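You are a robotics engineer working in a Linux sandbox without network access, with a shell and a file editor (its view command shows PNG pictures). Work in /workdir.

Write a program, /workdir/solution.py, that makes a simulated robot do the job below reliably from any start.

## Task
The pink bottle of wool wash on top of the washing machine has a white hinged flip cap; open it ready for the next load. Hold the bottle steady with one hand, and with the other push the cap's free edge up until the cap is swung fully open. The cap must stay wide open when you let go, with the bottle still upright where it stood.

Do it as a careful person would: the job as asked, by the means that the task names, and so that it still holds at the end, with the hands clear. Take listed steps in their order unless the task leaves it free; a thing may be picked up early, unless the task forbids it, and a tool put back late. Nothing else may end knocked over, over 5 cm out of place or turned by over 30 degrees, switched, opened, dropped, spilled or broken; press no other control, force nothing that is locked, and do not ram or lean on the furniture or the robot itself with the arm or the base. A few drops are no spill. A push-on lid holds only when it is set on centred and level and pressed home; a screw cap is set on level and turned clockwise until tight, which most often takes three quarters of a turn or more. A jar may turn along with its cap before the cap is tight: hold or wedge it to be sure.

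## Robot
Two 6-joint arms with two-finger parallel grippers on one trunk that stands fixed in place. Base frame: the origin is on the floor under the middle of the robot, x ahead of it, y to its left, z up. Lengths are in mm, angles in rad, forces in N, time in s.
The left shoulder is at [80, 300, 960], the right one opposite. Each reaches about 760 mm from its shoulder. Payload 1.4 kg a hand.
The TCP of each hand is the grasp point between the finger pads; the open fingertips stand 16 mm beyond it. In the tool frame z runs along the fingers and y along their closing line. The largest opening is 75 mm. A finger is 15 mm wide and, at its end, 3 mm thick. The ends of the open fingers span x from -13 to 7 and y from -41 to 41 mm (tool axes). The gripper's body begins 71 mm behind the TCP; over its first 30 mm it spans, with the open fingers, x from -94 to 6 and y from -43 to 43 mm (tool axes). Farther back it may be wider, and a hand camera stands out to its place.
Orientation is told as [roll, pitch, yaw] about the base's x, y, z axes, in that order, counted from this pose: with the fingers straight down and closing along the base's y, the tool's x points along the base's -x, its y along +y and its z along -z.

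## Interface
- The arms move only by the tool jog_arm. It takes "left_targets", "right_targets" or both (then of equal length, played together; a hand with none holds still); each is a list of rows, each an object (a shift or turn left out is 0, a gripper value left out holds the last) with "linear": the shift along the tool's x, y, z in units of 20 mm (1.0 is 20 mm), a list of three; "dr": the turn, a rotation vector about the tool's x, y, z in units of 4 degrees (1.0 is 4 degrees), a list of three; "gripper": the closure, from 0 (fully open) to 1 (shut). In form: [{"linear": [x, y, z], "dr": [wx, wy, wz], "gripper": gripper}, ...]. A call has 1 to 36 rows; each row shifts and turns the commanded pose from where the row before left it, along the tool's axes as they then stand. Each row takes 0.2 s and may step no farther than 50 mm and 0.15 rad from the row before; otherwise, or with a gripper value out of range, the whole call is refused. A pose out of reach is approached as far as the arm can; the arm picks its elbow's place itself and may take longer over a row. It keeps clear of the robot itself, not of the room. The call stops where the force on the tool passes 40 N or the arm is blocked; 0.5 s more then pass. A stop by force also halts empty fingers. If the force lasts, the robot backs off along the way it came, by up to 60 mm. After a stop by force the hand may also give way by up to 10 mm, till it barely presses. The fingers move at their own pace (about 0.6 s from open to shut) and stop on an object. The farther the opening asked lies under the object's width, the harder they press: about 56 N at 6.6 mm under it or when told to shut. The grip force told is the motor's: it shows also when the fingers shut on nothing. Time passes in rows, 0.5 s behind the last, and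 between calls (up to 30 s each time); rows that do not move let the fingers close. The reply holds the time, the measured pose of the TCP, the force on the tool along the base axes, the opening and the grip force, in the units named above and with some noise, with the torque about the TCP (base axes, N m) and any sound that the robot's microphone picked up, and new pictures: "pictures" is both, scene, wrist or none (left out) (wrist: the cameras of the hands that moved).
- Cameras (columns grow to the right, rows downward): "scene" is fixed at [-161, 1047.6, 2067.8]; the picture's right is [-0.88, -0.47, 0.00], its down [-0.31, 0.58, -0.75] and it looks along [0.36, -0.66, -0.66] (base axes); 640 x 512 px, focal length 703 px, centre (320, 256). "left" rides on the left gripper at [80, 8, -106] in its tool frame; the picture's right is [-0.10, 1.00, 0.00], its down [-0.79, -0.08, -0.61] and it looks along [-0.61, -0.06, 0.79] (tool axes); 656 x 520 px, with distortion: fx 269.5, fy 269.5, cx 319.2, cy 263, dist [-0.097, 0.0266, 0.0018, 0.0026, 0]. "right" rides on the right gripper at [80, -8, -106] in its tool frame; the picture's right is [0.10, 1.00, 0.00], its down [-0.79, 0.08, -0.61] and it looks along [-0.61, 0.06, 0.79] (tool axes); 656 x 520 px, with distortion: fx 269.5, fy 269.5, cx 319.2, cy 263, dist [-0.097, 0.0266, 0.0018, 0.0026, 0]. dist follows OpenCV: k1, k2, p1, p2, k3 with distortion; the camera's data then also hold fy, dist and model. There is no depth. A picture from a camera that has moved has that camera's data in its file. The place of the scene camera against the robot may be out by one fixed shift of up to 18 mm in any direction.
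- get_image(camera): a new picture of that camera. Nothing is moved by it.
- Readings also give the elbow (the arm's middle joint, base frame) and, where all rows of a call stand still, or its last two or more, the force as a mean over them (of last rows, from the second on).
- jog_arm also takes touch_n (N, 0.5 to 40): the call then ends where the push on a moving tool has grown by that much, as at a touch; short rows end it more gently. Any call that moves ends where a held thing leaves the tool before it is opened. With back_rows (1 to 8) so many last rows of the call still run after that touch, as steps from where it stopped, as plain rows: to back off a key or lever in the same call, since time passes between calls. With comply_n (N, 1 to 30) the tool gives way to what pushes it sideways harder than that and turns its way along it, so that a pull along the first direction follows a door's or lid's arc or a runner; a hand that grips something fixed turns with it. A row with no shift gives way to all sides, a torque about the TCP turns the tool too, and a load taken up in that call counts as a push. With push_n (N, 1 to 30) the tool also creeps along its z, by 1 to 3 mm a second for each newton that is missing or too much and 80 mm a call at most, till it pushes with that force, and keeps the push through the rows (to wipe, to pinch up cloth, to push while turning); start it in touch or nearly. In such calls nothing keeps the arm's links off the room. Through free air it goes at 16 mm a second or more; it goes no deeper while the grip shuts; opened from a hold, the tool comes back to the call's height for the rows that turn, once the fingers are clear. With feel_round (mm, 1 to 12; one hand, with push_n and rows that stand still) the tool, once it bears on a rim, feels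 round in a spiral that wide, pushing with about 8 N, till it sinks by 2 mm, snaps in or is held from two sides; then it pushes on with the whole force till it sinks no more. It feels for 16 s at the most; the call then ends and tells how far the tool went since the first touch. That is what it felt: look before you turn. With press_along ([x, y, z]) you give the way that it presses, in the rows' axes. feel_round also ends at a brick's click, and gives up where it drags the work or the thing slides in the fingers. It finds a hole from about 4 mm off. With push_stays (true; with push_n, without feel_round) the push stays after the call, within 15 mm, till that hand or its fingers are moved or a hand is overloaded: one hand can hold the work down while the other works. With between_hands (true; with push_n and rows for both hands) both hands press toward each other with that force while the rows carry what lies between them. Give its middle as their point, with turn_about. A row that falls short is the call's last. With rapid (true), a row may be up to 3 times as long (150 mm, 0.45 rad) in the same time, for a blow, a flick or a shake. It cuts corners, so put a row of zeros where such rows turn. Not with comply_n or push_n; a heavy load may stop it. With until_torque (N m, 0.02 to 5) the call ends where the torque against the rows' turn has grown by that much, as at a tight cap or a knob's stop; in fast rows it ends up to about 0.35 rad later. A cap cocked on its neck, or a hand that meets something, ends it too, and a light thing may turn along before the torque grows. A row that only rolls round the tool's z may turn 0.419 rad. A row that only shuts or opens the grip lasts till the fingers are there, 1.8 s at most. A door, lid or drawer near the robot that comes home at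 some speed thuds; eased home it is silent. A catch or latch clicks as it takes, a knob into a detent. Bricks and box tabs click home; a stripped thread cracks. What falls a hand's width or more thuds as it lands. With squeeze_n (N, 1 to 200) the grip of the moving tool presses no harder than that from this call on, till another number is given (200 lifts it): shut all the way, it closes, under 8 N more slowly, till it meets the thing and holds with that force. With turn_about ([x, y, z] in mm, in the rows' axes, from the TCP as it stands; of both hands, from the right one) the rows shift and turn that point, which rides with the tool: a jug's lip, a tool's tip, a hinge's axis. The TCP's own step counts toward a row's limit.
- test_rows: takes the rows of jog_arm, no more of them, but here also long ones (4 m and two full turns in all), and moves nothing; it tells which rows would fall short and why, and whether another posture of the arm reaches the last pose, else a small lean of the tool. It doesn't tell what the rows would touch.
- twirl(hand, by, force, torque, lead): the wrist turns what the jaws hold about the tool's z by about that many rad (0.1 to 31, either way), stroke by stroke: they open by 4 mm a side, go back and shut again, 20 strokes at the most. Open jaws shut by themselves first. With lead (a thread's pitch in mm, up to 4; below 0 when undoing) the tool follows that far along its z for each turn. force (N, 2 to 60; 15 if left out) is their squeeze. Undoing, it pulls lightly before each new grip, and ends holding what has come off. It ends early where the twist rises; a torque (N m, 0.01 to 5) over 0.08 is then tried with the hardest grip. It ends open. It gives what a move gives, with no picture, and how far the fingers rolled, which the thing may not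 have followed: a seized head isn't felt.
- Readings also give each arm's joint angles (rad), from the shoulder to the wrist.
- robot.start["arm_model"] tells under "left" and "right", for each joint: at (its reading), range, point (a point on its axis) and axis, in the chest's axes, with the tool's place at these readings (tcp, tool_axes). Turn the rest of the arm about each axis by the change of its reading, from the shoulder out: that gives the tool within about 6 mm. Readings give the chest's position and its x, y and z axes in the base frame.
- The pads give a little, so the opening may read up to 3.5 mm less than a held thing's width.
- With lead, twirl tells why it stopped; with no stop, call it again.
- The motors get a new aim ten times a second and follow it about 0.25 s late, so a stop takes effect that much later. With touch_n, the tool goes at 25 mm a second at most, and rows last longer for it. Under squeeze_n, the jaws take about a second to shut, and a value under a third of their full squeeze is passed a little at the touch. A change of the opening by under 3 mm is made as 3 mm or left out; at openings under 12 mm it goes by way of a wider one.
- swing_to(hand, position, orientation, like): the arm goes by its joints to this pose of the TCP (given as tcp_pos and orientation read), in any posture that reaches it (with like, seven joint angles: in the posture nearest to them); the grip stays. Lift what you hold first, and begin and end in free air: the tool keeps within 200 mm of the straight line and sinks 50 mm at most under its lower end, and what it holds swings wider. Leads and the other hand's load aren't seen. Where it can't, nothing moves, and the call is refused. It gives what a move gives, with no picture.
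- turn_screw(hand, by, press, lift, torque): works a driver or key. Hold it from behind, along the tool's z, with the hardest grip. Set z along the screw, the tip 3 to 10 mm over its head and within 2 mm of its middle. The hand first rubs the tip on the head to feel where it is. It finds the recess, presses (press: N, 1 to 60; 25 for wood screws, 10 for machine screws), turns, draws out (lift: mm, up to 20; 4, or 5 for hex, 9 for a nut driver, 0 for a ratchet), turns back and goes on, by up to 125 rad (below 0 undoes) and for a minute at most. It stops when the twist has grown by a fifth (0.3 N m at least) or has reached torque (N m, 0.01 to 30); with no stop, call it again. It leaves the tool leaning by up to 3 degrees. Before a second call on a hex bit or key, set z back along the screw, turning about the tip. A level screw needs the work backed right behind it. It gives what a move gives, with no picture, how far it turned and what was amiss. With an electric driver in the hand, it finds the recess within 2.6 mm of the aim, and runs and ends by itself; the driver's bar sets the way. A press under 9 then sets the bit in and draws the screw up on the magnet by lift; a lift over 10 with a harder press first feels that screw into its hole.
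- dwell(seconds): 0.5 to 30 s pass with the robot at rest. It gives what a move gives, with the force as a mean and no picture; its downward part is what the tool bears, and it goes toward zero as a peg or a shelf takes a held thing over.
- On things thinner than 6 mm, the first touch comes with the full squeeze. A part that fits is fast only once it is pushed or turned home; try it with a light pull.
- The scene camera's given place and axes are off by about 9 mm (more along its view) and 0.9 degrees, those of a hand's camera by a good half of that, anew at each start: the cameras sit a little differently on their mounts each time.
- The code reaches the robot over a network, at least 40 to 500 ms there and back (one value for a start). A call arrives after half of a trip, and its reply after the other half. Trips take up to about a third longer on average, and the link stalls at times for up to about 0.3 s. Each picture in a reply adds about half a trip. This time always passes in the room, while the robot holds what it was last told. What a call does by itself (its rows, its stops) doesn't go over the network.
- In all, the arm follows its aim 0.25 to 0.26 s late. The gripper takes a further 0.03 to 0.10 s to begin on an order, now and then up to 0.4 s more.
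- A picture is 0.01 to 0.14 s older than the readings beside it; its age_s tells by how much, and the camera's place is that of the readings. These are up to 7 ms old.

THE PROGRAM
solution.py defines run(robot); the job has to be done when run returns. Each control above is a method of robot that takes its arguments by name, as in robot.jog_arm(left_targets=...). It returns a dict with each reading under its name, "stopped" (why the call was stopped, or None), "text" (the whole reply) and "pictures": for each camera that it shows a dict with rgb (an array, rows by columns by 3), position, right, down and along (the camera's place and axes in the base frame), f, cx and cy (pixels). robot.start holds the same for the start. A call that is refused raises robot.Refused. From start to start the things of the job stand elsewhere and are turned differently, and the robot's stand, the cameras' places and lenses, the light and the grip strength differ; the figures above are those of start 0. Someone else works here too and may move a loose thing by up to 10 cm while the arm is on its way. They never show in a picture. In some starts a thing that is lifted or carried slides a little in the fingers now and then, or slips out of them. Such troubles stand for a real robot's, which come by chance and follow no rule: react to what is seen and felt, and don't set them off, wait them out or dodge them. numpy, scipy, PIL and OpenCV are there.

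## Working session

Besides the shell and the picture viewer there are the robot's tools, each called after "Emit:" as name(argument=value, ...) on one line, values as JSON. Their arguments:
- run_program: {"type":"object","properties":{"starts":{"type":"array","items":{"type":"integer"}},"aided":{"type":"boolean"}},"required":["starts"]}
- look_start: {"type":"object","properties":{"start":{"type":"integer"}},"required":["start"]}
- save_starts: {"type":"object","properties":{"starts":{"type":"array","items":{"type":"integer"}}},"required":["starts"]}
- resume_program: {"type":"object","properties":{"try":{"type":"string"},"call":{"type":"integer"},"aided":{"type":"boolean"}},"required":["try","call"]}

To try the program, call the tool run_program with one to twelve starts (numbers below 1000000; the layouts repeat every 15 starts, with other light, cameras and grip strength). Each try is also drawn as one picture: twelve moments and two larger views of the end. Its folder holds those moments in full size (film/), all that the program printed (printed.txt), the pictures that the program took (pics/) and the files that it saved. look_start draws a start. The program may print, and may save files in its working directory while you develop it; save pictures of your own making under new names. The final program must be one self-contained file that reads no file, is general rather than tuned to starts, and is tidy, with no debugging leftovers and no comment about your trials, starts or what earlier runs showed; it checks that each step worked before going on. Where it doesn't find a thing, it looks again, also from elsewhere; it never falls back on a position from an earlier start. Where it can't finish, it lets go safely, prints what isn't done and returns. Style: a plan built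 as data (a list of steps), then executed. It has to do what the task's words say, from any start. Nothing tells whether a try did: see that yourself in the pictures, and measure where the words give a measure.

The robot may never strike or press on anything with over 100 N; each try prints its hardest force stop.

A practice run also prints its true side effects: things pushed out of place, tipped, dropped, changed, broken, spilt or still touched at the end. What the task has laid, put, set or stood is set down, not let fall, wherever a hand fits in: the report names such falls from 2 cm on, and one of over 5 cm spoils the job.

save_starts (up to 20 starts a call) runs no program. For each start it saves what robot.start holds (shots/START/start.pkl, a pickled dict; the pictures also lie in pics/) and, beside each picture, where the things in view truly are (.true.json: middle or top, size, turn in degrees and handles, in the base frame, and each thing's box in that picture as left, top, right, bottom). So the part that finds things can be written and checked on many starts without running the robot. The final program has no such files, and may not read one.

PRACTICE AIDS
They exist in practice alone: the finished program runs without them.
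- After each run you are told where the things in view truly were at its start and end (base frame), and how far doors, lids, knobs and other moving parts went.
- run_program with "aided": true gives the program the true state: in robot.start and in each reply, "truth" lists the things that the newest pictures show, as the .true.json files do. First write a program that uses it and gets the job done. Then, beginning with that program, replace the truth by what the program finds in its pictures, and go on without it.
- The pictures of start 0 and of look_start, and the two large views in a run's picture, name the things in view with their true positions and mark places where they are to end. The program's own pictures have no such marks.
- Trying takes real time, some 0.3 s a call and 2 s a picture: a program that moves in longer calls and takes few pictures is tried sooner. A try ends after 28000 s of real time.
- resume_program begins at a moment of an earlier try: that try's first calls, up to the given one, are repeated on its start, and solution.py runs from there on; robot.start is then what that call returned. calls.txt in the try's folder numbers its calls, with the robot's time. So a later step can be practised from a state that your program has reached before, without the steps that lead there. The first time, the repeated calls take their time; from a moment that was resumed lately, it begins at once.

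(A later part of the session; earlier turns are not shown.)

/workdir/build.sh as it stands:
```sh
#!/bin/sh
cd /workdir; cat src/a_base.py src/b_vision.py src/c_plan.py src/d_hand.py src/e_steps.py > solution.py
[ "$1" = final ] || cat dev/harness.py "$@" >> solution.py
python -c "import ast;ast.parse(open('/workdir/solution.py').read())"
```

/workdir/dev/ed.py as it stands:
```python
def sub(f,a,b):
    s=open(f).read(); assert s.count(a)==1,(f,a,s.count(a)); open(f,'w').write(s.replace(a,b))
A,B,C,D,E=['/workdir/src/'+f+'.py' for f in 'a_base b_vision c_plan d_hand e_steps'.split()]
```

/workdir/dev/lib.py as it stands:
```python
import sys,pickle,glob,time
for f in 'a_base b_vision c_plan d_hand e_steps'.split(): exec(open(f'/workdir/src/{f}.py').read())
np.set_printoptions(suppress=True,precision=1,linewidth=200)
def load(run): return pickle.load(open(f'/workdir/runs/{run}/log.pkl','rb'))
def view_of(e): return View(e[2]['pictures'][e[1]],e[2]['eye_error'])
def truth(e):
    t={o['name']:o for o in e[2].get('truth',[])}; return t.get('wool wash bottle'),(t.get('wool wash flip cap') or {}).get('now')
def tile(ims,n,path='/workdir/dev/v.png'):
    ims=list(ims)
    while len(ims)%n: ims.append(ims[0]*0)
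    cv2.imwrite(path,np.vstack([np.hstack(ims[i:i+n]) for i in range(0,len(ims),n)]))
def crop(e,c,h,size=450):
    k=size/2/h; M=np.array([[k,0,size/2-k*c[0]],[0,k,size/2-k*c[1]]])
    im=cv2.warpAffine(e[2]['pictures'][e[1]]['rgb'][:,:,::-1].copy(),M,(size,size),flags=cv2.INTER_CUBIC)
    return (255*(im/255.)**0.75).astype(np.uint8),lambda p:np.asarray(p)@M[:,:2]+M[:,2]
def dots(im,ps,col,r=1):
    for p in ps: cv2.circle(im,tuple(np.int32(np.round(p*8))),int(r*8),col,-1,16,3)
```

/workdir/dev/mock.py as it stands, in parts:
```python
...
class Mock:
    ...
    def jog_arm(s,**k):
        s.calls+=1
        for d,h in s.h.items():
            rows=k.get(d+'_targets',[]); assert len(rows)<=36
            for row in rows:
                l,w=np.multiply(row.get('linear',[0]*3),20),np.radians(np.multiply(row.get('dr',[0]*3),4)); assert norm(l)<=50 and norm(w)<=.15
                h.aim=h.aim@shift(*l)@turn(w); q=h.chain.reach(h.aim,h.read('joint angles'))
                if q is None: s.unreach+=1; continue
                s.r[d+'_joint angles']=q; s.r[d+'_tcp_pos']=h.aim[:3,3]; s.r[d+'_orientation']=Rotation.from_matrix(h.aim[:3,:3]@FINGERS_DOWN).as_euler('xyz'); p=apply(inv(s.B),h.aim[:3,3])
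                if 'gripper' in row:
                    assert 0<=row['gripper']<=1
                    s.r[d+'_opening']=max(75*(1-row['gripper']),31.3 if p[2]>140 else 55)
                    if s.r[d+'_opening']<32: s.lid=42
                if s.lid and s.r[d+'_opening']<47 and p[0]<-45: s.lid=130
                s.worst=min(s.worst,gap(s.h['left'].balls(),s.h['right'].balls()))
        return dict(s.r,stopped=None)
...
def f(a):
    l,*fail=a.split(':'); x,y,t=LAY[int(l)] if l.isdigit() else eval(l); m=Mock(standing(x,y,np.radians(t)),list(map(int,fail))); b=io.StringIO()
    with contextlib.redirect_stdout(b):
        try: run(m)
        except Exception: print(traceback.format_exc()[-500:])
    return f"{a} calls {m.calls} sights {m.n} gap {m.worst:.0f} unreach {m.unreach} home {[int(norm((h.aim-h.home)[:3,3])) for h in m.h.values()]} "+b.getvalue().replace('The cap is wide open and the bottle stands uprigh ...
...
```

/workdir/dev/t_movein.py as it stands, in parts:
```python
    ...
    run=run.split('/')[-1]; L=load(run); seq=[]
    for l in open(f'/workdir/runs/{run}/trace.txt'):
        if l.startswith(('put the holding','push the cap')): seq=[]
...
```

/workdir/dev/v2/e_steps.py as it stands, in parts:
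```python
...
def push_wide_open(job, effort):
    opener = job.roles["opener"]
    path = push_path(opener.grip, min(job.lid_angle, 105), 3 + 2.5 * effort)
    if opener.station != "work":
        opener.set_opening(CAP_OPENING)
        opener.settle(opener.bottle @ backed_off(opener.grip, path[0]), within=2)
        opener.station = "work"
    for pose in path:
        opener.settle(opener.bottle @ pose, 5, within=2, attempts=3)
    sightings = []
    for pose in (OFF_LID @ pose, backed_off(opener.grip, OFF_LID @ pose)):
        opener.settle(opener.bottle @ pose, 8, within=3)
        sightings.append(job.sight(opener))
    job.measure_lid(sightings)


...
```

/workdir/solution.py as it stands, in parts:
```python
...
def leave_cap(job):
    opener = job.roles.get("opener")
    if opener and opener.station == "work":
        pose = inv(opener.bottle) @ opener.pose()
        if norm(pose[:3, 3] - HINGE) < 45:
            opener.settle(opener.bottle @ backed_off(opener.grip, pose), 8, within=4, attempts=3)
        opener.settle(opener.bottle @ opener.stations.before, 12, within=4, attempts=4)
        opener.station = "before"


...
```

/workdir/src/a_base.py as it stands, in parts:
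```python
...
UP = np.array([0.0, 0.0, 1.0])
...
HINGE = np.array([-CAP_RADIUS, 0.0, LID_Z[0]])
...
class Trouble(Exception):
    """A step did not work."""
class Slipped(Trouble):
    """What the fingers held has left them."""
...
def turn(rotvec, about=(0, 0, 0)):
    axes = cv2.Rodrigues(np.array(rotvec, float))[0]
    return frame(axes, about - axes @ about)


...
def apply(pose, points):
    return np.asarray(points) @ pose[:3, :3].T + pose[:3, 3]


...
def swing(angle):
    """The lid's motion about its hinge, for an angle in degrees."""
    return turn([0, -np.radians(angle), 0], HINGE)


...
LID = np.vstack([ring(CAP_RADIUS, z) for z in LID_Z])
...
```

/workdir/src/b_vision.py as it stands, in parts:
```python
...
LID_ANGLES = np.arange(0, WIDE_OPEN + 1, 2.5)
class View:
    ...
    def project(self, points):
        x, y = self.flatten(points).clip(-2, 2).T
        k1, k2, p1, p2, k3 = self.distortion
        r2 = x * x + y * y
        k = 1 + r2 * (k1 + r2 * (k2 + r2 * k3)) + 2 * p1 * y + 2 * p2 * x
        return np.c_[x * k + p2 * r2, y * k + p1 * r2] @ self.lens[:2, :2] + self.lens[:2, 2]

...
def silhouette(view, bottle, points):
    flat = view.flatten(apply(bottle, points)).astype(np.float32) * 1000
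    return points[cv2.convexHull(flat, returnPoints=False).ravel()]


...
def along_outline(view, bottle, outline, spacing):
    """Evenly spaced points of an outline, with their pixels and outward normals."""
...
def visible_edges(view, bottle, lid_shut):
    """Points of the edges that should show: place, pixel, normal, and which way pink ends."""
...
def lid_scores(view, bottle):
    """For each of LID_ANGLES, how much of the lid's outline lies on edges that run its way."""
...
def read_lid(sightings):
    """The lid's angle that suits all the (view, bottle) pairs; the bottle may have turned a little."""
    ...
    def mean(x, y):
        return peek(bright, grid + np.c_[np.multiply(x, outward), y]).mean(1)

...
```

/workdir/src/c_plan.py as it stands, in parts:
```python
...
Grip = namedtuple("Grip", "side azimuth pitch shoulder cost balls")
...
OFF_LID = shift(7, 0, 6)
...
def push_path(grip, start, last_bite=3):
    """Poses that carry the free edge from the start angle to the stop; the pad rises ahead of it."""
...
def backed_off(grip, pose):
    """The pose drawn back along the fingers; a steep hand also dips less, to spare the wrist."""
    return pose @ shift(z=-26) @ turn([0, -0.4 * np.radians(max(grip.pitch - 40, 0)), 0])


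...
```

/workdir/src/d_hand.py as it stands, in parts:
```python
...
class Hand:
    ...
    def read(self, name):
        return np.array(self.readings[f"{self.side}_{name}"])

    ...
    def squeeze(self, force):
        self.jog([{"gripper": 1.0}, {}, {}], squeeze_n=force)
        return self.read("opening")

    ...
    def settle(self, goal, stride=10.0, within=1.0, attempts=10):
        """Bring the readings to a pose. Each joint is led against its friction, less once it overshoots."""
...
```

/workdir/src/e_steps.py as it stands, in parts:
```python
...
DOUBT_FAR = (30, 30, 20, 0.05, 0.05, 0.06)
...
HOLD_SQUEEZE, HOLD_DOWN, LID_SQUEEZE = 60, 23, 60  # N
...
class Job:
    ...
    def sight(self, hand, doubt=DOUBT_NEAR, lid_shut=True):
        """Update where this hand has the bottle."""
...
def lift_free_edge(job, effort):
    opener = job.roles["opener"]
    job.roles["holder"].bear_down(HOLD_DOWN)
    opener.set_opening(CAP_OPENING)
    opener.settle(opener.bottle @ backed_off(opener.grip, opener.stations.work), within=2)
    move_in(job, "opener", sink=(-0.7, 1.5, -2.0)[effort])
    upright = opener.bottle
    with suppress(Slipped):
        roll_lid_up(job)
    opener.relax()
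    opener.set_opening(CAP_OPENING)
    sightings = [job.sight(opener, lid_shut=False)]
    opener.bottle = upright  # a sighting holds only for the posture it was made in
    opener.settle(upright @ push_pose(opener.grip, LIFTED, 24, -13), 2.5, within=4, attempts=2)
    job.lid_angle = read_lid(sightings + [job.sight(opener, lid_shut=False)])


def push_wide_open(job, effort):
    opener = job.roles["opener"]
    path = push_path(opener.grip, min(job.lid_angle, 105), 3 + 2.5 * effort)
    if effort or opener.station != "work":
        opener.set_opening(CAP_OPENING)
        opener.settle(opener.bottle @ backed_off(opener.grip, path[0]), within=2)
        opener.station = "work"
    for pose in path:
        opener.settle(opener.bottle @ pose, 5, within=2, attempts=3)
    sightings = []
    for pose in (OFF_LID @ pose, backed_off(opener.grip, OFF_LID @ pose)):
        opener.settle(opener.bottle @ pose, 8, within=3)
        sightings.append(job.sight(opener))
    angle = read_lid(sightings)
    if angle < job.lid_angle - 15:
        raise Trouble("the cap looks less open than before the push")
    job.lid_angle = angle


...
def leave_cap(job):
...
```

View /workdir/dev/v.png

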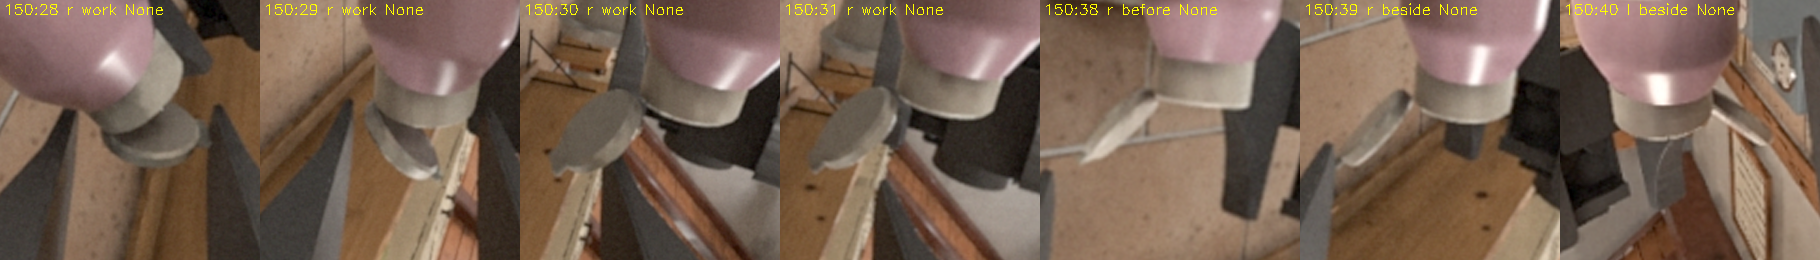

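```bash
cd /workdir && cat > dev/t_lid5.py <<'EOF'
exec(open('/workdir/dev/lib.py').read())
run,idx=sys.argv[1].split(':'); L=load(run); ims=[]; S=[]
for i in map(int,idx.split(',')):
    e=L[i]; v=view_of(e); B=e[2]['seen']; s=np.array([lid_scores(v,B@turn(UP*np.radians(y))) for y in range(-12,13,6)]); S.append(s)
    print(i,'at130',(s[:,-1]*100).round(),'best',[(LID_ANGLES[r.argmax()].item(),round(r.max()*100)) for r in s])
    c=apply(B,[[-10,0,165]]); im,T=crop(e,v.project(c)[0],270*45/((c[0]-v.eye)@v.axes[2]),500)
    y,a=np.unravel_index(s[:,:40].argmax(),(5,40))
    for P,col in ((B@swing(130),(0,255,0)),(B@turn(UP*np.radians(y*6-12))@swing(LID_ANGLES[a]),(0,0,255))): dots(im,T(along_outline(v,P,silhouette(v,P,LID),3)[1]),col,.8)
    dots(im,T(visible_edges(v,B,False)[1]),(255,255,0),.8); ims.append(im)
print((np.mean(S,0).max(0)*100).round().astype(int)); tile(ims,len(ims))
EOF
python dev/t_lid5.py 040_start150:30,31
```

```text
30 at130 [13. 17. 22. 31. 22.] best [(22.5, 27), (22.5, 27), (42.5, 33), (130.0, 31), (27.5, 29)]
31 at130 [14. 16. 26. 30. 24.] best [(45.0, 20), (42.5, 23), (130.0, 26), (130.0, 30), (130.0, 24)]
[13 13 13 14 14 14 15 18 20 20 19 19 19 19 19 22 22 27 28 23 22 19 18 16 19 17 14 13 12 11 11 10  9  8  8  9 11 13 12 11 11 12 13 11 12 12 13 14 17 20 23 28 31]
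```

View /workdir/dev/v.png

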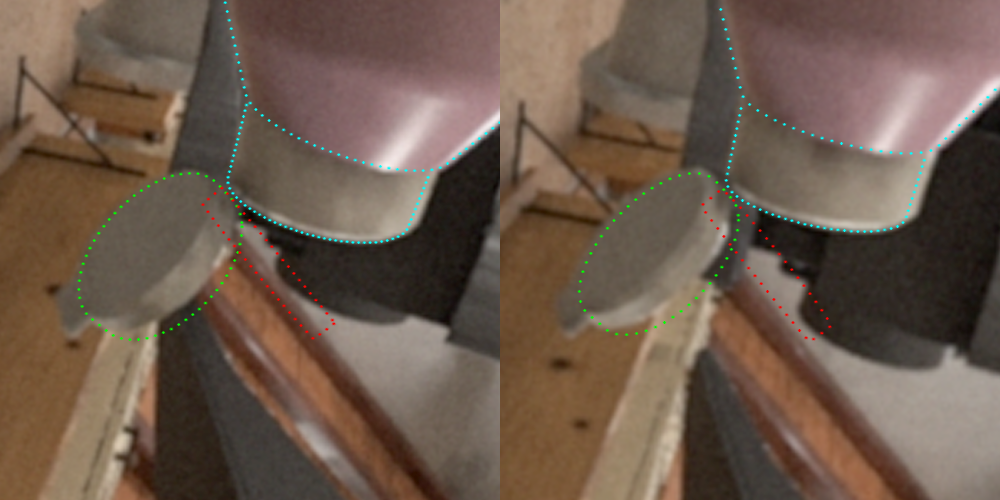

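```bash
cd /workdir && python - <<'EOF'
exec(open('dev/ed.py').read())
sub(E,'''    if effort or opener.station != "work":
''','''    if opener.station != "work":
''')
sub(E,'''        opener.station = "work"
    for pose in path:''','''        opener.station = "work"
        job.sight(opener)
    for pose in path:''')
sub(E,'''    sightings = []
    for pose in (OFF_LID @ pose, backed_off(opener.grip, OFF_LID @ pose)):
        opener.settle(opener.bottle @ pose, 8, within=3)
        sightings.append(job.sight(opener))
    angle = read_lid(sightings)
''','''    for pose in (OFF_LID @ path[-1], backed_off(opener.grip, OFF_LID @ path[-1])):
        opener.settle(opener.bottle @ pose, 8, within=3)
    close_by = job.sight(opener)
    leave_cap(job)
    angle = read_lid([close_by, job.sight(opener, DOUBT_FAR)])
''')
sub(E,'''    sightings = [job.sight(opener, lid_shut=False)]
''','''    rolled = job.sight(opener, lid_shut=False)
''')
sub(E,'''read_lid(sightings + [job.sight(opener, lid_shut=False)])''','''read_lid([rolled, job.sight(opener, lid_shut=False)])''')
EOF
cat > dev/e19.py <<'EOF'
def roll_lid_up(job, f=roll_lid_up, N=[0]):
    N[0] += 1
    if N[0] == 1: job.roles['opener'].squeeze(LID_SQUEEZE); raise Slipped('injected')
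    f(job)
def push_wide_open(job, effort, f=push_wide_open, N=[0]):
    global WIDE_OPEN
    N[0] += 1
    if N[0] == 1: raise Trouble('injected')
    WIDE_OPEN = 85 if N[0] == 2 else 130
    try: f(job, effort)
    finally: WIDE_OPEN = 130
EOF
cat > dev/t_dist.py <<'EOF'
exec(open('/workdir/dev/lib.py').read())
for az in (50,90,130):
  print(az,[(p,[round(norm(P[:3,3]-HINGE)) for P in (last,OFF_LID@last,backed_off(g,OFF_LID@last))]) for p in (5,17,29,53,77) for g in [Grip('left',az,p,np.array([0,500,100]),0,None)] for last in [push_path(g,42)[-1]]])
EOF
python dev/t_dist.py; ./build.sh dev/e19.py; python dev/mock.py 2 1:20
```

```text
50 [(5, [33, 34, 44]), (17, [34, 34, 48]), (29, [35, 36, 52]), (53, [39, 40, 60]), (77, [42, 42, 65])]
90 [(5, [43, 41, 53]), (17, [43, 41, 56]), (29, [43, 42, 59]), (53, [44, 43, 64]), (77, [47, 46, 68])]
130 [(5, [38, 36, 53]), (17, [40, 39, 57]), (29, [42, 40, 61]), (53, [42, 41, 64]), (77, [42, 43, 66])]
2 calls 67 sights 26 gap 7 unreach 0 home [0, 0] OK 
1:20 calls 86 sights 30 gap 9 unreach 0 home [0, 0] Could not push the cap's free edge up until it is fully open. OK 
```

```bash
cd /workdir && python - <<'EOF'
exec(open('dev/ed.py').read())
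sub(E,'''HINGE) < 45:''','''HINGE) < 49:''')
EOF
./build.sh dev/e19.py; tail -5 solution.py
```

```text
    N[0] += 1
    if N[0] == 1: raise Trouble('injected')
    WIDE_OPEN = 85 if N[0] == 2 else 130
    try: f(job, effort)
    finally: WIDE_OPEN = 130
```

Emit:
run_program(starts=[150,154,161,163,158], aided=true)

```text
start 150: the program ran to its end; ended at 398 s after 281 calls; force stops 0; side effects: none; picture: runs/041_start150/film.png
truly, at the start (base frame, mm): wool wash bottle middle [605.0, -130.0, 927.0], turned -116.0 degrees; wool wash flip cap middle [605.0, -130.0, 1007.0], turned to -0.0 degrees (shut 0.0, open 130.0); detergent tablet middle [430.0, -270.0, 858.0], turned 80.0 degrees; detergent tablet middle [510.0, -260.0, 858.0], turned 105.0 degrees; tumble dryer start button middle [324.0, 345.0, 760.0], slid to -0.0 (shut 0.0, open 2.0); washing machine start button middle [344.0, -295.0, 760.0], slid to -0.0 (shut 0.0, open 2.0); washing machine power button middle [344.0, -190.0, 760.0], slid to -0.0 (shut 0.0, open 2.0); tumble dryer power button middle [324.0, 450.0, 760.0], slid to -0.0 (shut 0.0, open 2.0); washing machine soap drawer middle [427.0, 146.0, 770.0], slid to 0.0 (shut 0.0, open 200.0); laundry token middle [620.0, -270.0, 852.0], turned 120.0 degrees; washing machine program dial middle [336.0, -35.0, 776.0], turned to 0.0 degrees (shut 0.0, open 315.0); tumble dryer program dial middle [316.0, 605.0, 776.0], turned to 0.0 degrees (shut 0.0, open 315.0); token tin lid middle [748.0, -250.0, 888.0], turned to -0.0 degrees (shut 0.0, open 100.0); token tin middle [750.0, -250.0, 867.0], turned -95.0 degrees; laundry basket middle [580.0, 600.0, 985.0], turned -90.0 degrees
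truly, at the end (base frame, mm): wool wash bottle middle [609.0, -132.0, 927.0], turned -110.0 degrees; wool wash flip cap middle [635.0, -142.0, 1016.0], turned to 130.0 degrees (shut 0.0, open 130.0); detergent tablet middle [430.0, -270.0, 858.0], turned 80.0 degrees; washing machine start button middle [344.0, -295.0, 760.0], slid to -0.0 (shut 0.0, open 2.0); detergent tablet middle [510.0, -260.0, 858.0], turned 105.0 degrees; washing machine power button middle [344.0, -190.0, 760.0], slid to -0.0 (shut 0.0, open 2.0); washing machine soap drawer middle [427.0, 146.0, 770.0], slid to 0.0 (shut 0.0, open 200.0); washing machine program dial middle [336.0, -35.0, 776.0], turned to 0.0 degrees (shut 0.0, open 315.0); laundry token middle [620.0, -270.0, 852.0], turned 120.0 degrees
truly, parts that move: wool wash flip cap turns from 0 (shut) to 130 (open) degrees: -0 at the start, -0 to 130 on the way, 130 at the end; tumble dryer start button slides from 0 (shut) to 2 (open) mm: -0 at the start, -0 to -0 on the way, -0 at the end; washing machine start button slides from 0 (shut) to 2 (open) mm: -0 at the start, -0 to -0 on the way, -0 at the end; washing machine power button slides from 0 (shut) to 2 (open) mm: -0 at the start, -0 to -0 on the way, -0 at the end; tumble dryer power button slides from 0 (shut) to 2 (open) mm: -0 at the start, -0 to -0 on the way, -0 at the end; washing machine soap drawer slides from 0 (shut) to 200 (open) mm: 0 at the start, 0 to 0 on the way, 0 at the end; washing machine program dial turns from 0 (shut) to 315 (open) degrees: 0 at the start, 0 to 0 on the way, 0 at the end; tumble dryer program dial turns from 0 (shut) to 315 (open) degrees: 0 at the start, 0 to 0 on the way, 0 at the end
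Could not push the cap's free edge up until it is fully open: the lid doesn't show clearly.
Could not push the cap's free edge up until it is fully open: injected.
The cap is wide open and the bottle stands upright.

start 154: the program ran to its end; ended at 279 s after 219 calls; force stops 0; side effects: none; picture: runs/041_start154/film.png
truly, at the start (base frame, mm): wool wash bottle middle [536.0, -68.0, 927.0], turned 162.0 degrees; wool wash flip cap middle [536.0, -68.0, 1007.0], turned to -0.0 degrees (shut 0.0, open 130.0); detergent tablet middle [480.0, -270.0, 858.0], turned 80.0 degrees; washing machine start button middle [394.0, -295.0, 760.0], slid to -0.0 (shut 0.0, open 2.0); tumble dryer start button middle [374.0, 345.0, 760.0], slid to -0.0 (shut 0.0, open 2.0); washing machine power button middle [394.0, -190.0, 760.0], slid to -0.0 (shut 0.0, open 2.0); detergent tablet middle [560.0, -260.0, 858.0], turned 105.0 degrees; tumble dryer power button middle [374.0, 450.0, 760.0], slid to -0.0 (shut 0.0, open 2.0); washing machine soap drawer middle [477.0, 146.0, 770.0], slid to 0.0 (shut 0.0, open 200.0); laundry token middle [670.0, -270.0, 852.0], turned 120.0 degrees; washing machine program dial middle [386.0, -35.0, 776.0], turned to 0.0 degrees (shut 0.0, open 315.0); tumble dryer program dial middle [366.0, 605.0, 776.0], turned to 0.0 degrees (shut 0.0, open 315.0); token tin lid middle [798.0, -250.0, 888.0], turned to -0.0 degrees (shut 0.0, open 100.0); token tin middle [800.0, -250.0, 867.0], turned -95.0 degrees; laundry basket middle [630.0, 600.0, 985.0], turned -90.0 degrees
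truly, at the end (base frame, mm): wool wash bottle middle [556.0, -67.0, 927.0], turned 165.0 degrees; wool wash flip cap middle [548.0, -95.0, 1015.0], turned to 130.0 degrees (shut 0.0, open 130.0); detergent tablet middle [480.0, -270.0, 858.0], turned 80.0 degrees; washing machine start button middle [394.0, -295.0, 760.0], slid to -0.0 (shut 0.0, open 2.0); washing machine power button middle [394.0, -190.0, 760.0], slid to -0.0 (shut 0.0, open 2.0); detergent tablet middle [560.0, -260.0, 858.0], turned 105.0 degrees; washing machine soap drawer middle [477.0, 146.0, 770.0], slid to 0.0 (shut 0.0, open 200.0); washing machine program dial middle [386.0, -35.0, 776.0], turned to 0.0 degrees (shut 0.0, open 315.0); laundry token middle [670.0, -270.0, 852.0], turned 120.0 degrees
truly, parts that move: wool wash flip cap turns from 0 (shut) to 130 (open) degrees: -0 at the start, -0 to 130 on the way, 130 at the end; washing machine start button slides from 0 (shut) to 2 (open) mm: -0 at the start, -0 to -0 on the way, -0 at the end; tumble dryer start button slides from 0 (shut) to 2 (open) mm: -0 at the start, -0 to -0 on the way, -0 at the end; washing machine power button slides from 0 (shut) to 2 (open) mm: -0 at the start, -0 to -0 on the way, -0 at the end; tumble dryer power button slides from 0 (shut) to 2 (open) mm: -0 at the start, -0 to -0 on the way, -0 at the end; washing machine soap drawer slides from 0 (shut) to 200 (open) mm: 0 at the start, 0 to 0 on the way, 0 at the end; washing machine program dial turns from 0 (shut) to 315 (open) degrees: 0 at the start, 0 to 0 on the way, 0 at the end; tumble dryer program dial turns from 0 (shut) to 315 (open) degrees: 0 at the start, 0 to 0 on the way, 0 at the end
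Could not push the cap's free edge up until it is fully open: injected.
The cap is wide open and the bottle stands upright.

start 161: the program ran to its end; ended at 286 s after 192 calls; force stops 0; side effects: none; picture: runs/041_start161/film.png
truly, at the start (base frame, mm): wool wash bottle middle [464.0, 81.0, 927.0], turned 10.0 degrees; wool wash flip cap middle [464.0, 81.0, 1007.0], turned to -0.0 degrees (shut 0.0, open 130.0); detergent tablet middle [480.0, -220.0, 858.0], turned 80.0 degrees; washing machine start button middle [394.0, -245.0, 760.0], slid to -0.0 (shut 0.0, open 2.0); tumble dryer start button middle [374.0, 395.0, 760.0], slid to -0.0 (shut 0.0, open 2.0); washing machine soap drawer middle [477.0, 196.0, 770.0], slid to 0.0 (shut 0.0, open 200.0); detergent tablet middle [560.0, -210.0, 858.0], turned 105.0 degrees; washing machine power button middle [394.0, -140.0, 760.0], slid to -0.0 (shut 0.0, open 2.0); tumble dryer power button middle [374.0, 500.0, 760.0], slid to -0.0 (shut 0.0, open 2.0); laundry token middle [670.0, -220.0, 852.0], turned 120.0 degrees; washing machine program dial middle [386.0, 15.0, 776.0], turned to 0.0 degrees (shut 0.0, open 315.0); tumble dryer program dial middle [366.0, 655.0, 776.0], turned to 0.0 degrees (shut 0.0, open 315.0); token tin lid middle [798.0, -200.0, 888.0], turned to -0.0 degrees (shut 0.0, open 100.0); token tin middle [800.0, -200.0, 867.0], turned -95.0 degrees; laundry basket middle [630.0, 650.0, 985.0], turned -90.0 degrees
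truly, at the end (base frame, mm): wool wash bottle middle [465.0, 80.0, 927.0], turned 9.0 degrees; wool wash flip cap middle [460.0, 108.0, 1015.0], turned to 130.0 degrees (shut 0.0, open 130.0); detergent tablet middle [480.0, -220.0, 858.0], turned 80.0 degrees; washing machine start button middle [394.0, -245.0, 760.0], slid to -0.0 (shut 0.0, open 2.0); washing machine power button middle [394.0, -140.0, 760.0], slid to -0.0 (shut 0.0, open 2.0); detergent tablet middle [560.0, -210.0, 858.0], turned 105.0 degrees; washing machine soap drawer middle [477.0, 196.0, 770.0], slid to 0.0 (shut 0.0, open 200.0); washing machine program dial middle [386.0, 15.0, 776.0], turned to 0.0 degrees (shut 0.0, open 315.0); laundry token middle [670.0, -220.0, 852.0], turned 120.0 degrees
truly, parts that move: wool wash flip cap turns from 0 (shut) to 130 (open) degrees: -0 at the start, -0 to 130 on the way, 130 at the end; washing machine start button slides from 0 (shut) to 2 (open) mm: -0 at the start, -0 to -0 on the way, -0 at the end; tumble dryer start button slides from 0 (shut) to 2 (open) mm: -0 at the start, -0 to -0 on the way, -0 at the end; washing machine soap drawer slides from 0 (shut) to 200 (open) mm: 0 at the start, 0 to 0 on the way, 0 at the end; washing machine power button slides from 0 (shut) to 2 (open) mm: -0 at the start, -0 to -0 on the way, -0 at the end; tumble dryer power button slides from 0 (shut) to 2 (open) mm: -0 at the start, -0 to -0 on the way, -0 at the end; washing machine program dial turns from 0 (shut) to 315 (open) degrees: 0 at the start, 0 to 0 on the way, 0 at the end; tumble dryer program dial turns from 0 (shut) to 315 (open) degrees: 0 at the start, 0 to 0 on the way, 0 at the end
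Could not push the cap's free edge up until it is fully open: injected.
Could not find the bottle: there is no clear way for the hand.
The cap is wide open and the bottle stands upright.

start 163: the program ran to its end; ended at 322 s after 202 calls; force stops 0; side effects: none; picture: runs/041_start163/film.png
truly, at the start (base frame, mm): wool wash bottle middle [591.0, -23.0, 927.0], turned -152.0 degrees; wool wash flip cap middle [591.0, -23.0, 1007.0], turned to -0.0 degrees (shut 0.0, open 130.0); detergent tablet middle [430.0, -270.0, 858.0], turned 80.0 degrees; detergent tablet middle [510.0, -260.0, 858.0], turned 105.0 degrees; tumble dryer start button middle [324.0, 345.0, 760.0], slid to -0.0 (shut 0.0, open 2.0); washing machine start button middle [344.0, -295.0, 760.0], slid to -0.0 (shut 0.0, open 2.0); washing machine power button middle [344.0, -190.0, 760.0], slid to -0.0 (shut 0.0, open 2.0); tumble dryer power button middle [324.0, 450.0, 760.0], slid to -0.0 (shut 0.0, open 2.0); washing machine soap drawer middle [427.0, 146.0, 770.0], slid to 0.0 (shut 0.0, open 200.0); laundry token middle [620.0, -270.0, 852.0], turned 120.0 degrees; washing machine program dial middle [336.0, -35.0, 776.0], turned to 0.0 degrees (shut 0.0, open 315.0); tumble dryer program dial middle [316.0, 605.0, 776.0], turned to 0.0 degrees (shut 0.0, open 315.0); token tin lid middle [748.0, -250.0, 888.0], turned to -0.0 degrees (shut 0.0, open 100.0); token tin middle [750.0, -250.0, 867.0], turned -95.0 degrees; laundry basket middle [580.0, 600.0, 985.0], turned -90.0 degrees
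truly, at the end (base frame, mm): wool wash bottle middle [591.0, -23.0, 927.0], turned -151.0 degrees; wool wash flip cap middle [604.0, -48.0, 1015.0], turned to 130.0 degrees (shut 0.0, open 130.0); detergent tablet middle [430.0, -270.0, 858.0], turned 80.0 degrees; washing machine start button middle [344.0, -295.0, 760.0], slid to -0.0 (shut 0.0, open 2.0); washing machine power button middle [344.0, -190.0, 760.0], slid to -0.0 (shut 0.0, open 2.0); detergent tablet middle [510.0, -260.0, 858.0], turned 105.0 degrees; washing machine soap drawer middle [427.0, 146.0, 770.0], slid to 0.0 (shut 0.0, open 200.0); washing machine program dial middle [336.0, -35.0, 776.0], turned to 0.0 degrees (shut 0.0, open 315.0); laundry token middle [620.0, -270.0, 852.0], turned 120.0 degrees
truly, parts that move: wool wash flip cap turns from 0 (shut) to 130 (open) degrees: -0 at the start, -0 to 130 on the way, 130 at the end; tumble dryer start button slides from 0 (shut) to 2 (open) mm: -0 at the start, -0 to -0 on the way, -0 at the end; washing machine start button slides from 0 (shut) to 2 (open) mm: -0 at the start, -0 to -0 on the way, -0 at the end; washing machine power button slides from 0 (shut) to 2 (open) mm: -0 at the start, -0 to -0 on the way, -0 at the end; tumble dryer power button slides from 0 (shut) to 2 (open) mm: -0 at the start, -0 to -0 on the way, -0 at the end; washing machine soap drawer slides from 0 (shut) to 200 (open) mm: 0 at the start, 0 to 0 on the way, 0 at the end; washing machine program dial turns from 0 (shut) to 315 (open) degrees: 0 at the start, 0 to 0 on the way, 0 at the end; tumble dryer program dial turns from 0 (shut) to 315 (open) degrees: 0 at the start, 0 to 0 on the way, 0 at the end
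Could not push the cap's free edge up until it is fully open: injected.
The cap is wide open and the bottle stands upright.

start 158: the program ran to its end; ended at 262 s after 190 calls; force stops 0; side effects: none; picture: runs/041_start158/film.png
truly, at the start (base frame, mm): wool wash bottle middle [433.0, 116.0, 927.0], turned 80.0 degrees; wool wash flip cap middle [433.0, 116.0, 1007.0], turned to -0.0 degrees (shut 0.0, open 130.0); detergent tablet middle [480.0, -220.0, 858.0], turned 80.0 degrees; washing machine start button middle [394.0, -245.0, 760.0], slid to -0.0 (shut 0.0, open 2.0); tumble dryer start button middle [374.0, 395.0, 760.0], slid to -0.0 (shut 0.0, open 2.0); washing machine soap drawer middle [477.0, 196.0, 770.0], slid to 0.0 (shut 0.0, open 200.0); detergent tablet middle [560.0, -210.0, 858.0], turned 105.0 degrees; washing machine power button middle [394.0, -140.0, 760.0], slid to -0.0 (shut 0.0, open 2.0); tumble dryer power button middle [374.0, 500.0, 760.0], slid to -0.0 (shut 0.0, open 2.0); laundry token middle [670.0, -220.0, 852.0], turned 120.0 degrees; washing machine program dial middle [386.0, 15.0, 776.0], turned to 0.0 degrees (shut 0.0, open 315.0); tumble dryer program dial middle [366.0, 655.0, 776.0], turned to 0.0 degrees (shut 0.0, open 315.0); token tin lid middle [798.0, -200.0, 888.0], turned to -0.0 degrees (shut 0.0, open 100.0); token tin middle [800.0, -200.0, 867.0], turned -95.0 degrees; laundry basket middle [630.0, 650.0, 985.0], turned -90.0 degrees
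truly, at the end (base frame, mm): wool wash bottle middle [437.0, 112.0, 927.0], turned 81.0 degrees; wool wash flip cap middle [410.0, 116.0, 1015.0], turned to 130.0 degrees (shut 0.0, open 130.0); detergent tablet middle [480.0, -220.0, 858.0], turned 80.0 degrees; washing machine start button middle [394.0, -245.0, 760.0], slid to -0.0 (shut 0.0, open 2.0); washing machine power button middle [394.0, -140.0, 760.0], slid to -0.0 (shut 0.0, open 2.0); detergent tablet middle [560.0, -210.0, 858.0], turned 105.0 degrees; washing machine soap drawer middle [477.0, 196.0, 770.0], slid to 0.0 (shut 0.0, open 200.0); washing machine program dial middle [386.0, 15.0, 776.0], turned to 0.0 degrees (shut 0.0, open 315.0); laundry token middle [670.0, -220.0, 852.0], turned 120.0 degrees
truly, parts that move: wool wash flip cap turns from 0 (shut) to 130 (open) degrees: -0 at the start, -0 to 130 on the way, 130 at the end; washing machine start button slides from 0 (shut) to 2 (open) mm: -0 at the start, -0 to -0 on the way, -0 at the end; tumble dryer start button slides from 0 (shut) to 2 (open) mm: -0 at the start, -0 to -0 on the way, -0 at the end; washing machine soap drawer slides from 0 (shut) to 200 (open) mm: 0 at the start, 0 to 0 on the way, 0 at the end; washing machine power button slides from 0 (shut) to 2 (open) mm: -0 at the start, -0 to -0 on the way, -0 at the end; tumble dryer power button slides from 0 (shut) to 2 (open) mm: -0 at the start, -0 to -0 on the way, -0 at the end; washing machine program dial turns from 0 (shut) to 315 (open) degrees: 0 at the start, 0 to 0 on the way, 0 at the end; tumble dryer program dial turns from 0 (shut) to 315 (open) degrees: 0 at the start, 0 to 0 on the way, 0 at the end
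Could not push the cap's free edge up until it is fully open: injected.
The cap is wide open and the bottle stands upright.
```

```bash
cd /workdir && python dev/sum.py '041*' | sed -E 's/( -?[0-9]+,-?[0-9]+,y-?[0-9]+,t[0-9]+,L[0-9.]+){3,}( -?[0-9]+,-?[0-9]+,y-?[0-9]+,t[0-9]+,L[0-9.]+ -?[0-9]+,-?[0-9]+,y-?[0-9]+,t[0-9]+,L[0-9.]+)/ ..\2/g'; grep -B6 "clearly" runs/041_start150/trace.txt | sed 's/  */ /g' | cut -c1-150
```

```text
041_start150 0,0,y0,t0,L0 [(left,310,7),(right,100,5)] <s6 above d14 0.94> [LID 0.0] [sq left 50.0 55.7] 4,-1,y2,t0,L0 [sq right 30.9 56.0] [TROUBLE the lid doesn't show clearly] 2,-1,y2,t0,L0 [(left,310,7),(right,100,5)] <s23 above d12 0.95> <s24 before d10 0.97> [LID 0.0] [sq left 50.0 55.4] 6,-3,y4,t0,L0 [sq right 30.8 55.7] .. 6,-3,y4,t0,L41.2 6,-3,y4,t0,L37.9 [LID 42.5] [TROUBLE injected] 5,-3,y5,t0,L37.9 [(left,300,7),(right,90,5)] <s48 above d10 0.94> <s49 before d9 0.97> [LID 40.0] [sq left 47.6 56.1] 4,-3,y5,t0,L37.9 4,-3,y5,t0,L91.9 [LID 92.5] 4,-3,y6,t0,L130 [LID 130.0] [letgo] 4,-2,y6,t0,L130 <s65 above d13 0.94> [LID 127.5]
041_start154 0,0,y0,t0,L0 [(left,10,7),(right,130,53)] <s6 above d10 0.95> <s7 before d14 0.96> <s9 above d9 0.96> [LID 2.5] [sq left 57.7 50.6] 2,-2,y0,t0,L0 [sq right 31.0 51.4] [LID 2.5] 3,-3,y0,t0,L0 4,-3,y0,t0,L0 [sq right 31.0 51.0] .. 12,-2,y2,t1,L29.8 18,1,y3,t0,L51.5 <s34 work d18 0.95> [LID 52.5] [TROUBLE injected] 17,1,y3,t0,L51.5 [(left,10,7),(right,130,53)] <s37 above d10 0.96> <s38 before d14 0.96> <s40 above d14 0.96> [LID 50.0] [sq left 57.7 51.0] 19,1,y3,t0,L51.5 19,1,y3,t0,L73.6 [LID 75.0] 20,1,y3,t0,L130 [LID 127.5] [letgo] <s52 above d28 0.95> [LID 130.0]
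041_start158 0,0,y0,t0,L0 [(right,290,7),(left,110,53)] <s6 above d10 0.93> <s9 above d10 0.95> [LID 2.5] [sq right 45.2 50.7] -1,0,y1,t0,L0 [sq left 31.0 50.8] [LID 2.5] 0,1,y1,t0,L0 [sq left 31.0 51.2] .. 0,0,y2,t1,L23.4 9,-4,y0,t1,L43 <s30 work d9 0.97> 9,-4,y0,t1,L51.3 9,-3,y0,t0,L51.4 <s33 work d11 0.97> [LID 52.5] [TROUBLE injected] 7,-4,y0,t0,L51.4 [(right,290,7),(left,110,53)] <s36 above d14 0.93> [LID 52.5] [sq right 45.2 51.5] 5,-4,y0,t0,L51.4 5,-4,y0,t0,L92.8 [LID 92.5] 4,-4,y1,t0,L130 [LID 130.0] [letgo] <s52 above d10 0.93> [LID 130.0]
041_start161 0,0,y0,t0,L0 [(right,0,7),(left,240,65)] <s6 above d8 0.92> [LID 2.5] [sq right 58.8 58.7] 0,0,y-1,t0,L0 [sq left 30.9 59.5] [LID 0.0] 1,0,y-1,t0,L0 [sq left 30.9 58.7] .. 1,0,y-1,t0,L47.1 2,0,y-1,t0,L47.1 [LID 47.5] [TROUBLE injected] [TROUBLE there is no clear way for the hand] 0,-1,y-1,t0,L47.1 [(right,0,7),(left,240,65)] <s37 above d13 0.93> [LID 47.5] [sq right 58.5 59.7] 1,-1,y-1,t0,L47.1 1,-1,y-1,t0,L91.1 [LID 92.5] 1,-1,y-1,t0,L130 [LID 130.0] [letgo] <s55 above d11 0.93> [LID 130.0]
041_start163 0,0,y0,t0,L0 [(left,0,7),(right,120,29)] <s9 above d10 0.96> [LID 0.0] [sq left 58.6 60.2] 1,1,y0,t0,L0 [sq right 30.8 60.3] [LID 0.0] [sq right 31.0 59.9] .. 2,0,y1,t0,L34.6 2,0,y1,t0,L42 [LID 42.5] [TROUBLE injected] 1,0,y1,t0,L42 [(left,0,7),(right,120,29)] <s40 above d13 0.95> [LID 42.5] [sq left 58.8 59.5] 0,0,y1,t0,L42 0,0,y1,t0,L88.2 [LID 85.0] 0,0,y1,t0,L130 [LID 130.0] [letgo] [LID 130.0]
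 squeeze right 30.9 56.0
 look 19 right c60 ([609.0, -131.0, 927.0], -114.0, 0) -0.0
 sight 19 right work d [ 0. -0.9 0.2] [1. 0. 0.1] like 0.97 off work [-0.6 2.3 -0.8] tilt [-1.2 1.4]
 settle right t86 [ 0.6 -0.1 -1.6] [0. 0.5 0.1]
 look 20 right c63 ([609.0, -131.0, 927.0], -114.0, 0) -0.0
 sight 20 right work d [ 0.1 -1.2 0. ] [0.8 0.3 0.1] like 0.97 off work [-1.6 1. 9.7] tilt [-1.5 1.3]
 TROUBLE the lid doesn't show clearly
```

```bash
cd /workdir && for r in 041_start154 041_start158; do awk '/squeeze/{n++} n==3' runs/$r/trace.txt | sed -e 's/\.0,/,/g; s/  */ /g; s/\[ /[/g' | head -26 | awk '/look/{a=$0; sub(/.*c[0-9]+ /,"",a); next} {sub(/like [0-9.]+/,""); sub(/ work d/,""); print $0, a}' | cut -c1-170; done
```

```text
 squeeze right 31.0 51.0 
 sight 23 right [-0.1 -1.3 -0.3] [0.4 -0.1 -0. ]  off work [0.4 0.4 -1.4] tilt [-2.8 -0.7] ([540, -71, 927.0], 162, 0) 0.0
 sight 24 right [-0.7 -0.1 1. ] [0.2 -0.2 -0. ]  off work [-0.1 0.6 -1.8] tilt [-2.7 -1. ] ([540, -71, 927.0], 162, 0) 0.1
 sight 25 right [-4.6 0.2 1. ] [0.6 -0.8 -0. ]  off work [-0.6 0.1 -1.8] tilt [-2.4 -1.9] ([539, -74, 928.0], 162, 2) 0.2
 sight 26 right [-0.8 -1.7 0. ] [0.7 -0.4 -0. ]  off work [-1.7 1. -1.8] tilt [-1.8 -2.5] ([540, -75, 928.0], 162, 3) 0.3
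 sight 27 right [-1.3 -0.7 0.6] [0.2 -0.6 -0. ]  off work [-2.1 1.3 -2. ] tilt [-1.8 -3.1] ([540, -75, 928.0], 163, 3) 0.7
 sight 28 right [4.6 0.6 0.4] [-0.9 0.8 0.1]  off work [-3.2 0.9 -1.3] tilt [-2.4 -2.2] ([542, -74, 928.0], 163, 2) 7.2
 sight 29 right [4.9 -3.2 -0.9] [-1.1 1.2 0.1]  off work [-5.4 0.8 0.9] tilt [-3.2 -0.7] ([547, -71, 927.0], 163, 1) 13.9
 sight 30 right [-1.2 0.2 0.8] [-0.4 0. 0. ]  off work [-6.6 0.7 1.4] tilt [-3.6 -0.6] ([548, -70, 927.0], 163, 1) 20.0
 sight 31 right [-1.2 0.9 0.8] [-0.7 0. 0. ]  off work [-8.4 -0.4 2.8] tilt [-4.2 -0.4] ([548, -70, 927.0], 164, 1) 29.8
 sight 32 right [5. -4.2 -0.3] [-1.1 1. 0.1]  off work [-14.2 0.4 8.4] tilt [-5. 0.8] ([554, -67, 927.0], 165, 0) 51.5
 sight 33 right [-0.8 -0.6 0.3] [-0.1 0.2 0. ]  off work [-13.9 0.2 8.3] tilt [-5.1 1. ] ([554, -67, 927.0], 165, 0) 51.5
 settle right t121 [-0.6 -0.5 -0.3] [0.2 -0.1 -0.1] ([554, -67, 927.0], 165, 0) 51.5
 sight 34 right [10.5 -14.6 -1.7] [0.6 0.5 0. ]  off work [-10.3 14. 12.6] tilt [-2.5 -0.2] ([554, -67, 927.0], 165, 0) 51.5
 squeeze left 31.0 51.2 
 sight 22 left [0.2 2.2 0.7] [-0.3 -0.1 0. ]  off work [0.5 -2.3 -1.7] tilt [-3.8 2. ] ([433, 117, 927.0], 81, 0) 0.0
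 sight 23 left [-2.7 -1.4 1.2] [0.3 -1.2 -0. ]  off work [0.2 -1.6 -1.9] tilt [-5. 1.8] ([431, 117, 927.0], 82, 1) 0.2
 sight 24 left [-0.9 -0.9 0.3] [0.6 -0.6 -0.1]  off work [-0.2 -0.8 -1.7] tilt [-5.7 1.3] ([430, 117, 928.0], 82, 2) 0.6
 sight 25 left [-0.4 0. 0.4] [0.2 -0.3 -0. ]  off work [-0.4 -0.6 -1.2] tilt [-6. 1.2] ([430, 117, 928.0], 83, 2) 2.6
 sight 26 left [0.8 0.4 0.7] [-0.1 0.1 0. ]  off work [-2. -0.9 -0.5] tilt [-5.9 1.3] ([430, 117, 928.0], 83, 2) 6.7
 sight 27 left [-0. 1. 0.7] [-0.3 -0. 0. ]  off work [-2.2 -1.8 0. ] tilt [-5.9 1.6] ([431, 117, 928.0], 82, 2) 10.3
 sight 28 left [1. 0.1 0.8] [0.3 0.5 -0. ]  off work [-3.6 -1.7 0.5] tilt [-5.5 1.2] ([431, 117, 927.0], 82, 1) 15.2
 sight 29 left [1.8 -0.8 0.3] [0.6 0.8 -0.1]  off work [-6. -1.4 2.7] tilt [-4.8 0.5] ([433, 116, 927.0], 82, 1) 23.4
 sight 30 left [8.8 -1.1 -0.3] [-0.2 0.5 0. ]  off work [-10.1 -1.9 9.8] tilt [-4.2 0.6] ([442, 112, 927.0], 80, 1) 43.0
 sight 31 left [-0.1 -0.8 1.4] [-0.1 0.4 0. ]  off work [-14. -2. 9.9] tilt [-3.9 0.6] ([442, 112, 927.0], 80, 1) 51.3
 sight 32 left [-2.3 2. 0.9] [-0.5 -0.7 0. ]  off work [-11.2 -4.1 11.1] tilt [-4.4 1.2] ([442, 113, 927.0], 80, 0) 51.4
 settle left t118 [-1.7 -0. -1.4] [0. 0.4 0.1] ([442, 113, 927.0], 80, 0) 51.4
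 sight 33 left [10.6 -0.3 -0.2] [0.2 -0.2 -0. ]  off work [-13.3 -0.7 10.3] tilt [-3.9 1.5] ([442, 113, 927.0], 80, 0) 51.4
```

```bash
cd /workdir && cat > dev/t_unroll.py <<'EOF'
exec(open('/workdir/dev/lib.py').read())
R=[]
for run in sorted(sum((glob.glob('/workdir/runs/'+a) for a in sys.argv[1:]),[])):
    run=run.split('/')[-1]; L=load(run); seq=[]; sq=None
    for l in open(f'/workdir/runs/{run}/trace.txt'):
        if l.startswith('  sight'): seq.append(int(l.split()[1]))
        if l.startswith('  squeeze') and float(l.split()[2])<36: sq=seq[-1]
        if l.startswith('  TROUBLE'): sq=None
        if l.startswith('  LID') and sq:
            a,m,b=L[sq],L[seq[-2]],L[seq[-1]]; o='left' if a[1]=='right' else 'right'; P=lambda e:apply(e[2]['seen'],HINGE); ax=a[2]['seen'][:3,:3]
            h=np.subtract(m[2]['reading'][o+'_tcp_pos'],a[2]['reading'][o+'_tcp_pos'])*[1,1,0]
            R.append(np.r_[(P(b)-P(a))@ax,(P(b)-P(a)-h)@ax,(P(b)-P(m))@ax]); sq=None
            if norm(R[-1][:3])>7: print(run,R[-1])
R=np.array(R); print(len(R)); print('mean',R.mean(0)); print('min',R.min(0)); print('max',R.max(0))
EOF
python dev/t_unroll.py '03[6-9]*' '04*'
```

```text
037_start128 [ 8.1 -0.2 -1.4  2.9  0.7 -1.1  3.9  1.5 -8.9]
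038_start143 [ 8.6 -0.8 -0.8  2.9 -0.5 -0.5  4.8 -0.6 -8.3]
039_start143 [ 7.1 -0.7 -1.3  3.6  0.1 -1.1  4.8 -1.7 -8.9]
040_start152 [ 1.  -8.  -1.8  1.1 -4.  -1.7  4.1 -7.3 -6.9]
040_start154 [ 7.6 -7.7 -1.2  2.9 -0.3 -0.7  6.5 -4.1 -5.2]
040_start156 [ 1.4 -7.3 -0.6  0.8 -2.1 -0.7 -1.   1.1 -1.2]
040_start158 [ 9.2 -0.4 -1.2  3.2  0.6 -0.7  4.9 -0.8 -7.9]
041_start154 [ 10.7 -14.8  -1.6   4.5  -4.   -0.9   6.3  -5.8  -5.5]
041_start158 [10.5 -0.4 -0.3  3.9  0.5  0.2  4.6 -0.9 -7.3]
40
mean [ 1.7 -1.1 -0.4  0.9 -0.2 -0.3  1.5 -0.8 -0.3]
min [ -2.9 -14.8  -1.8  -1.3  -4.   -1.7  -3.6  -7.3  -8.9]
max [10.7  2.6  1.5  4.5  2.   1.3  6.6  3.5 15.2]
```

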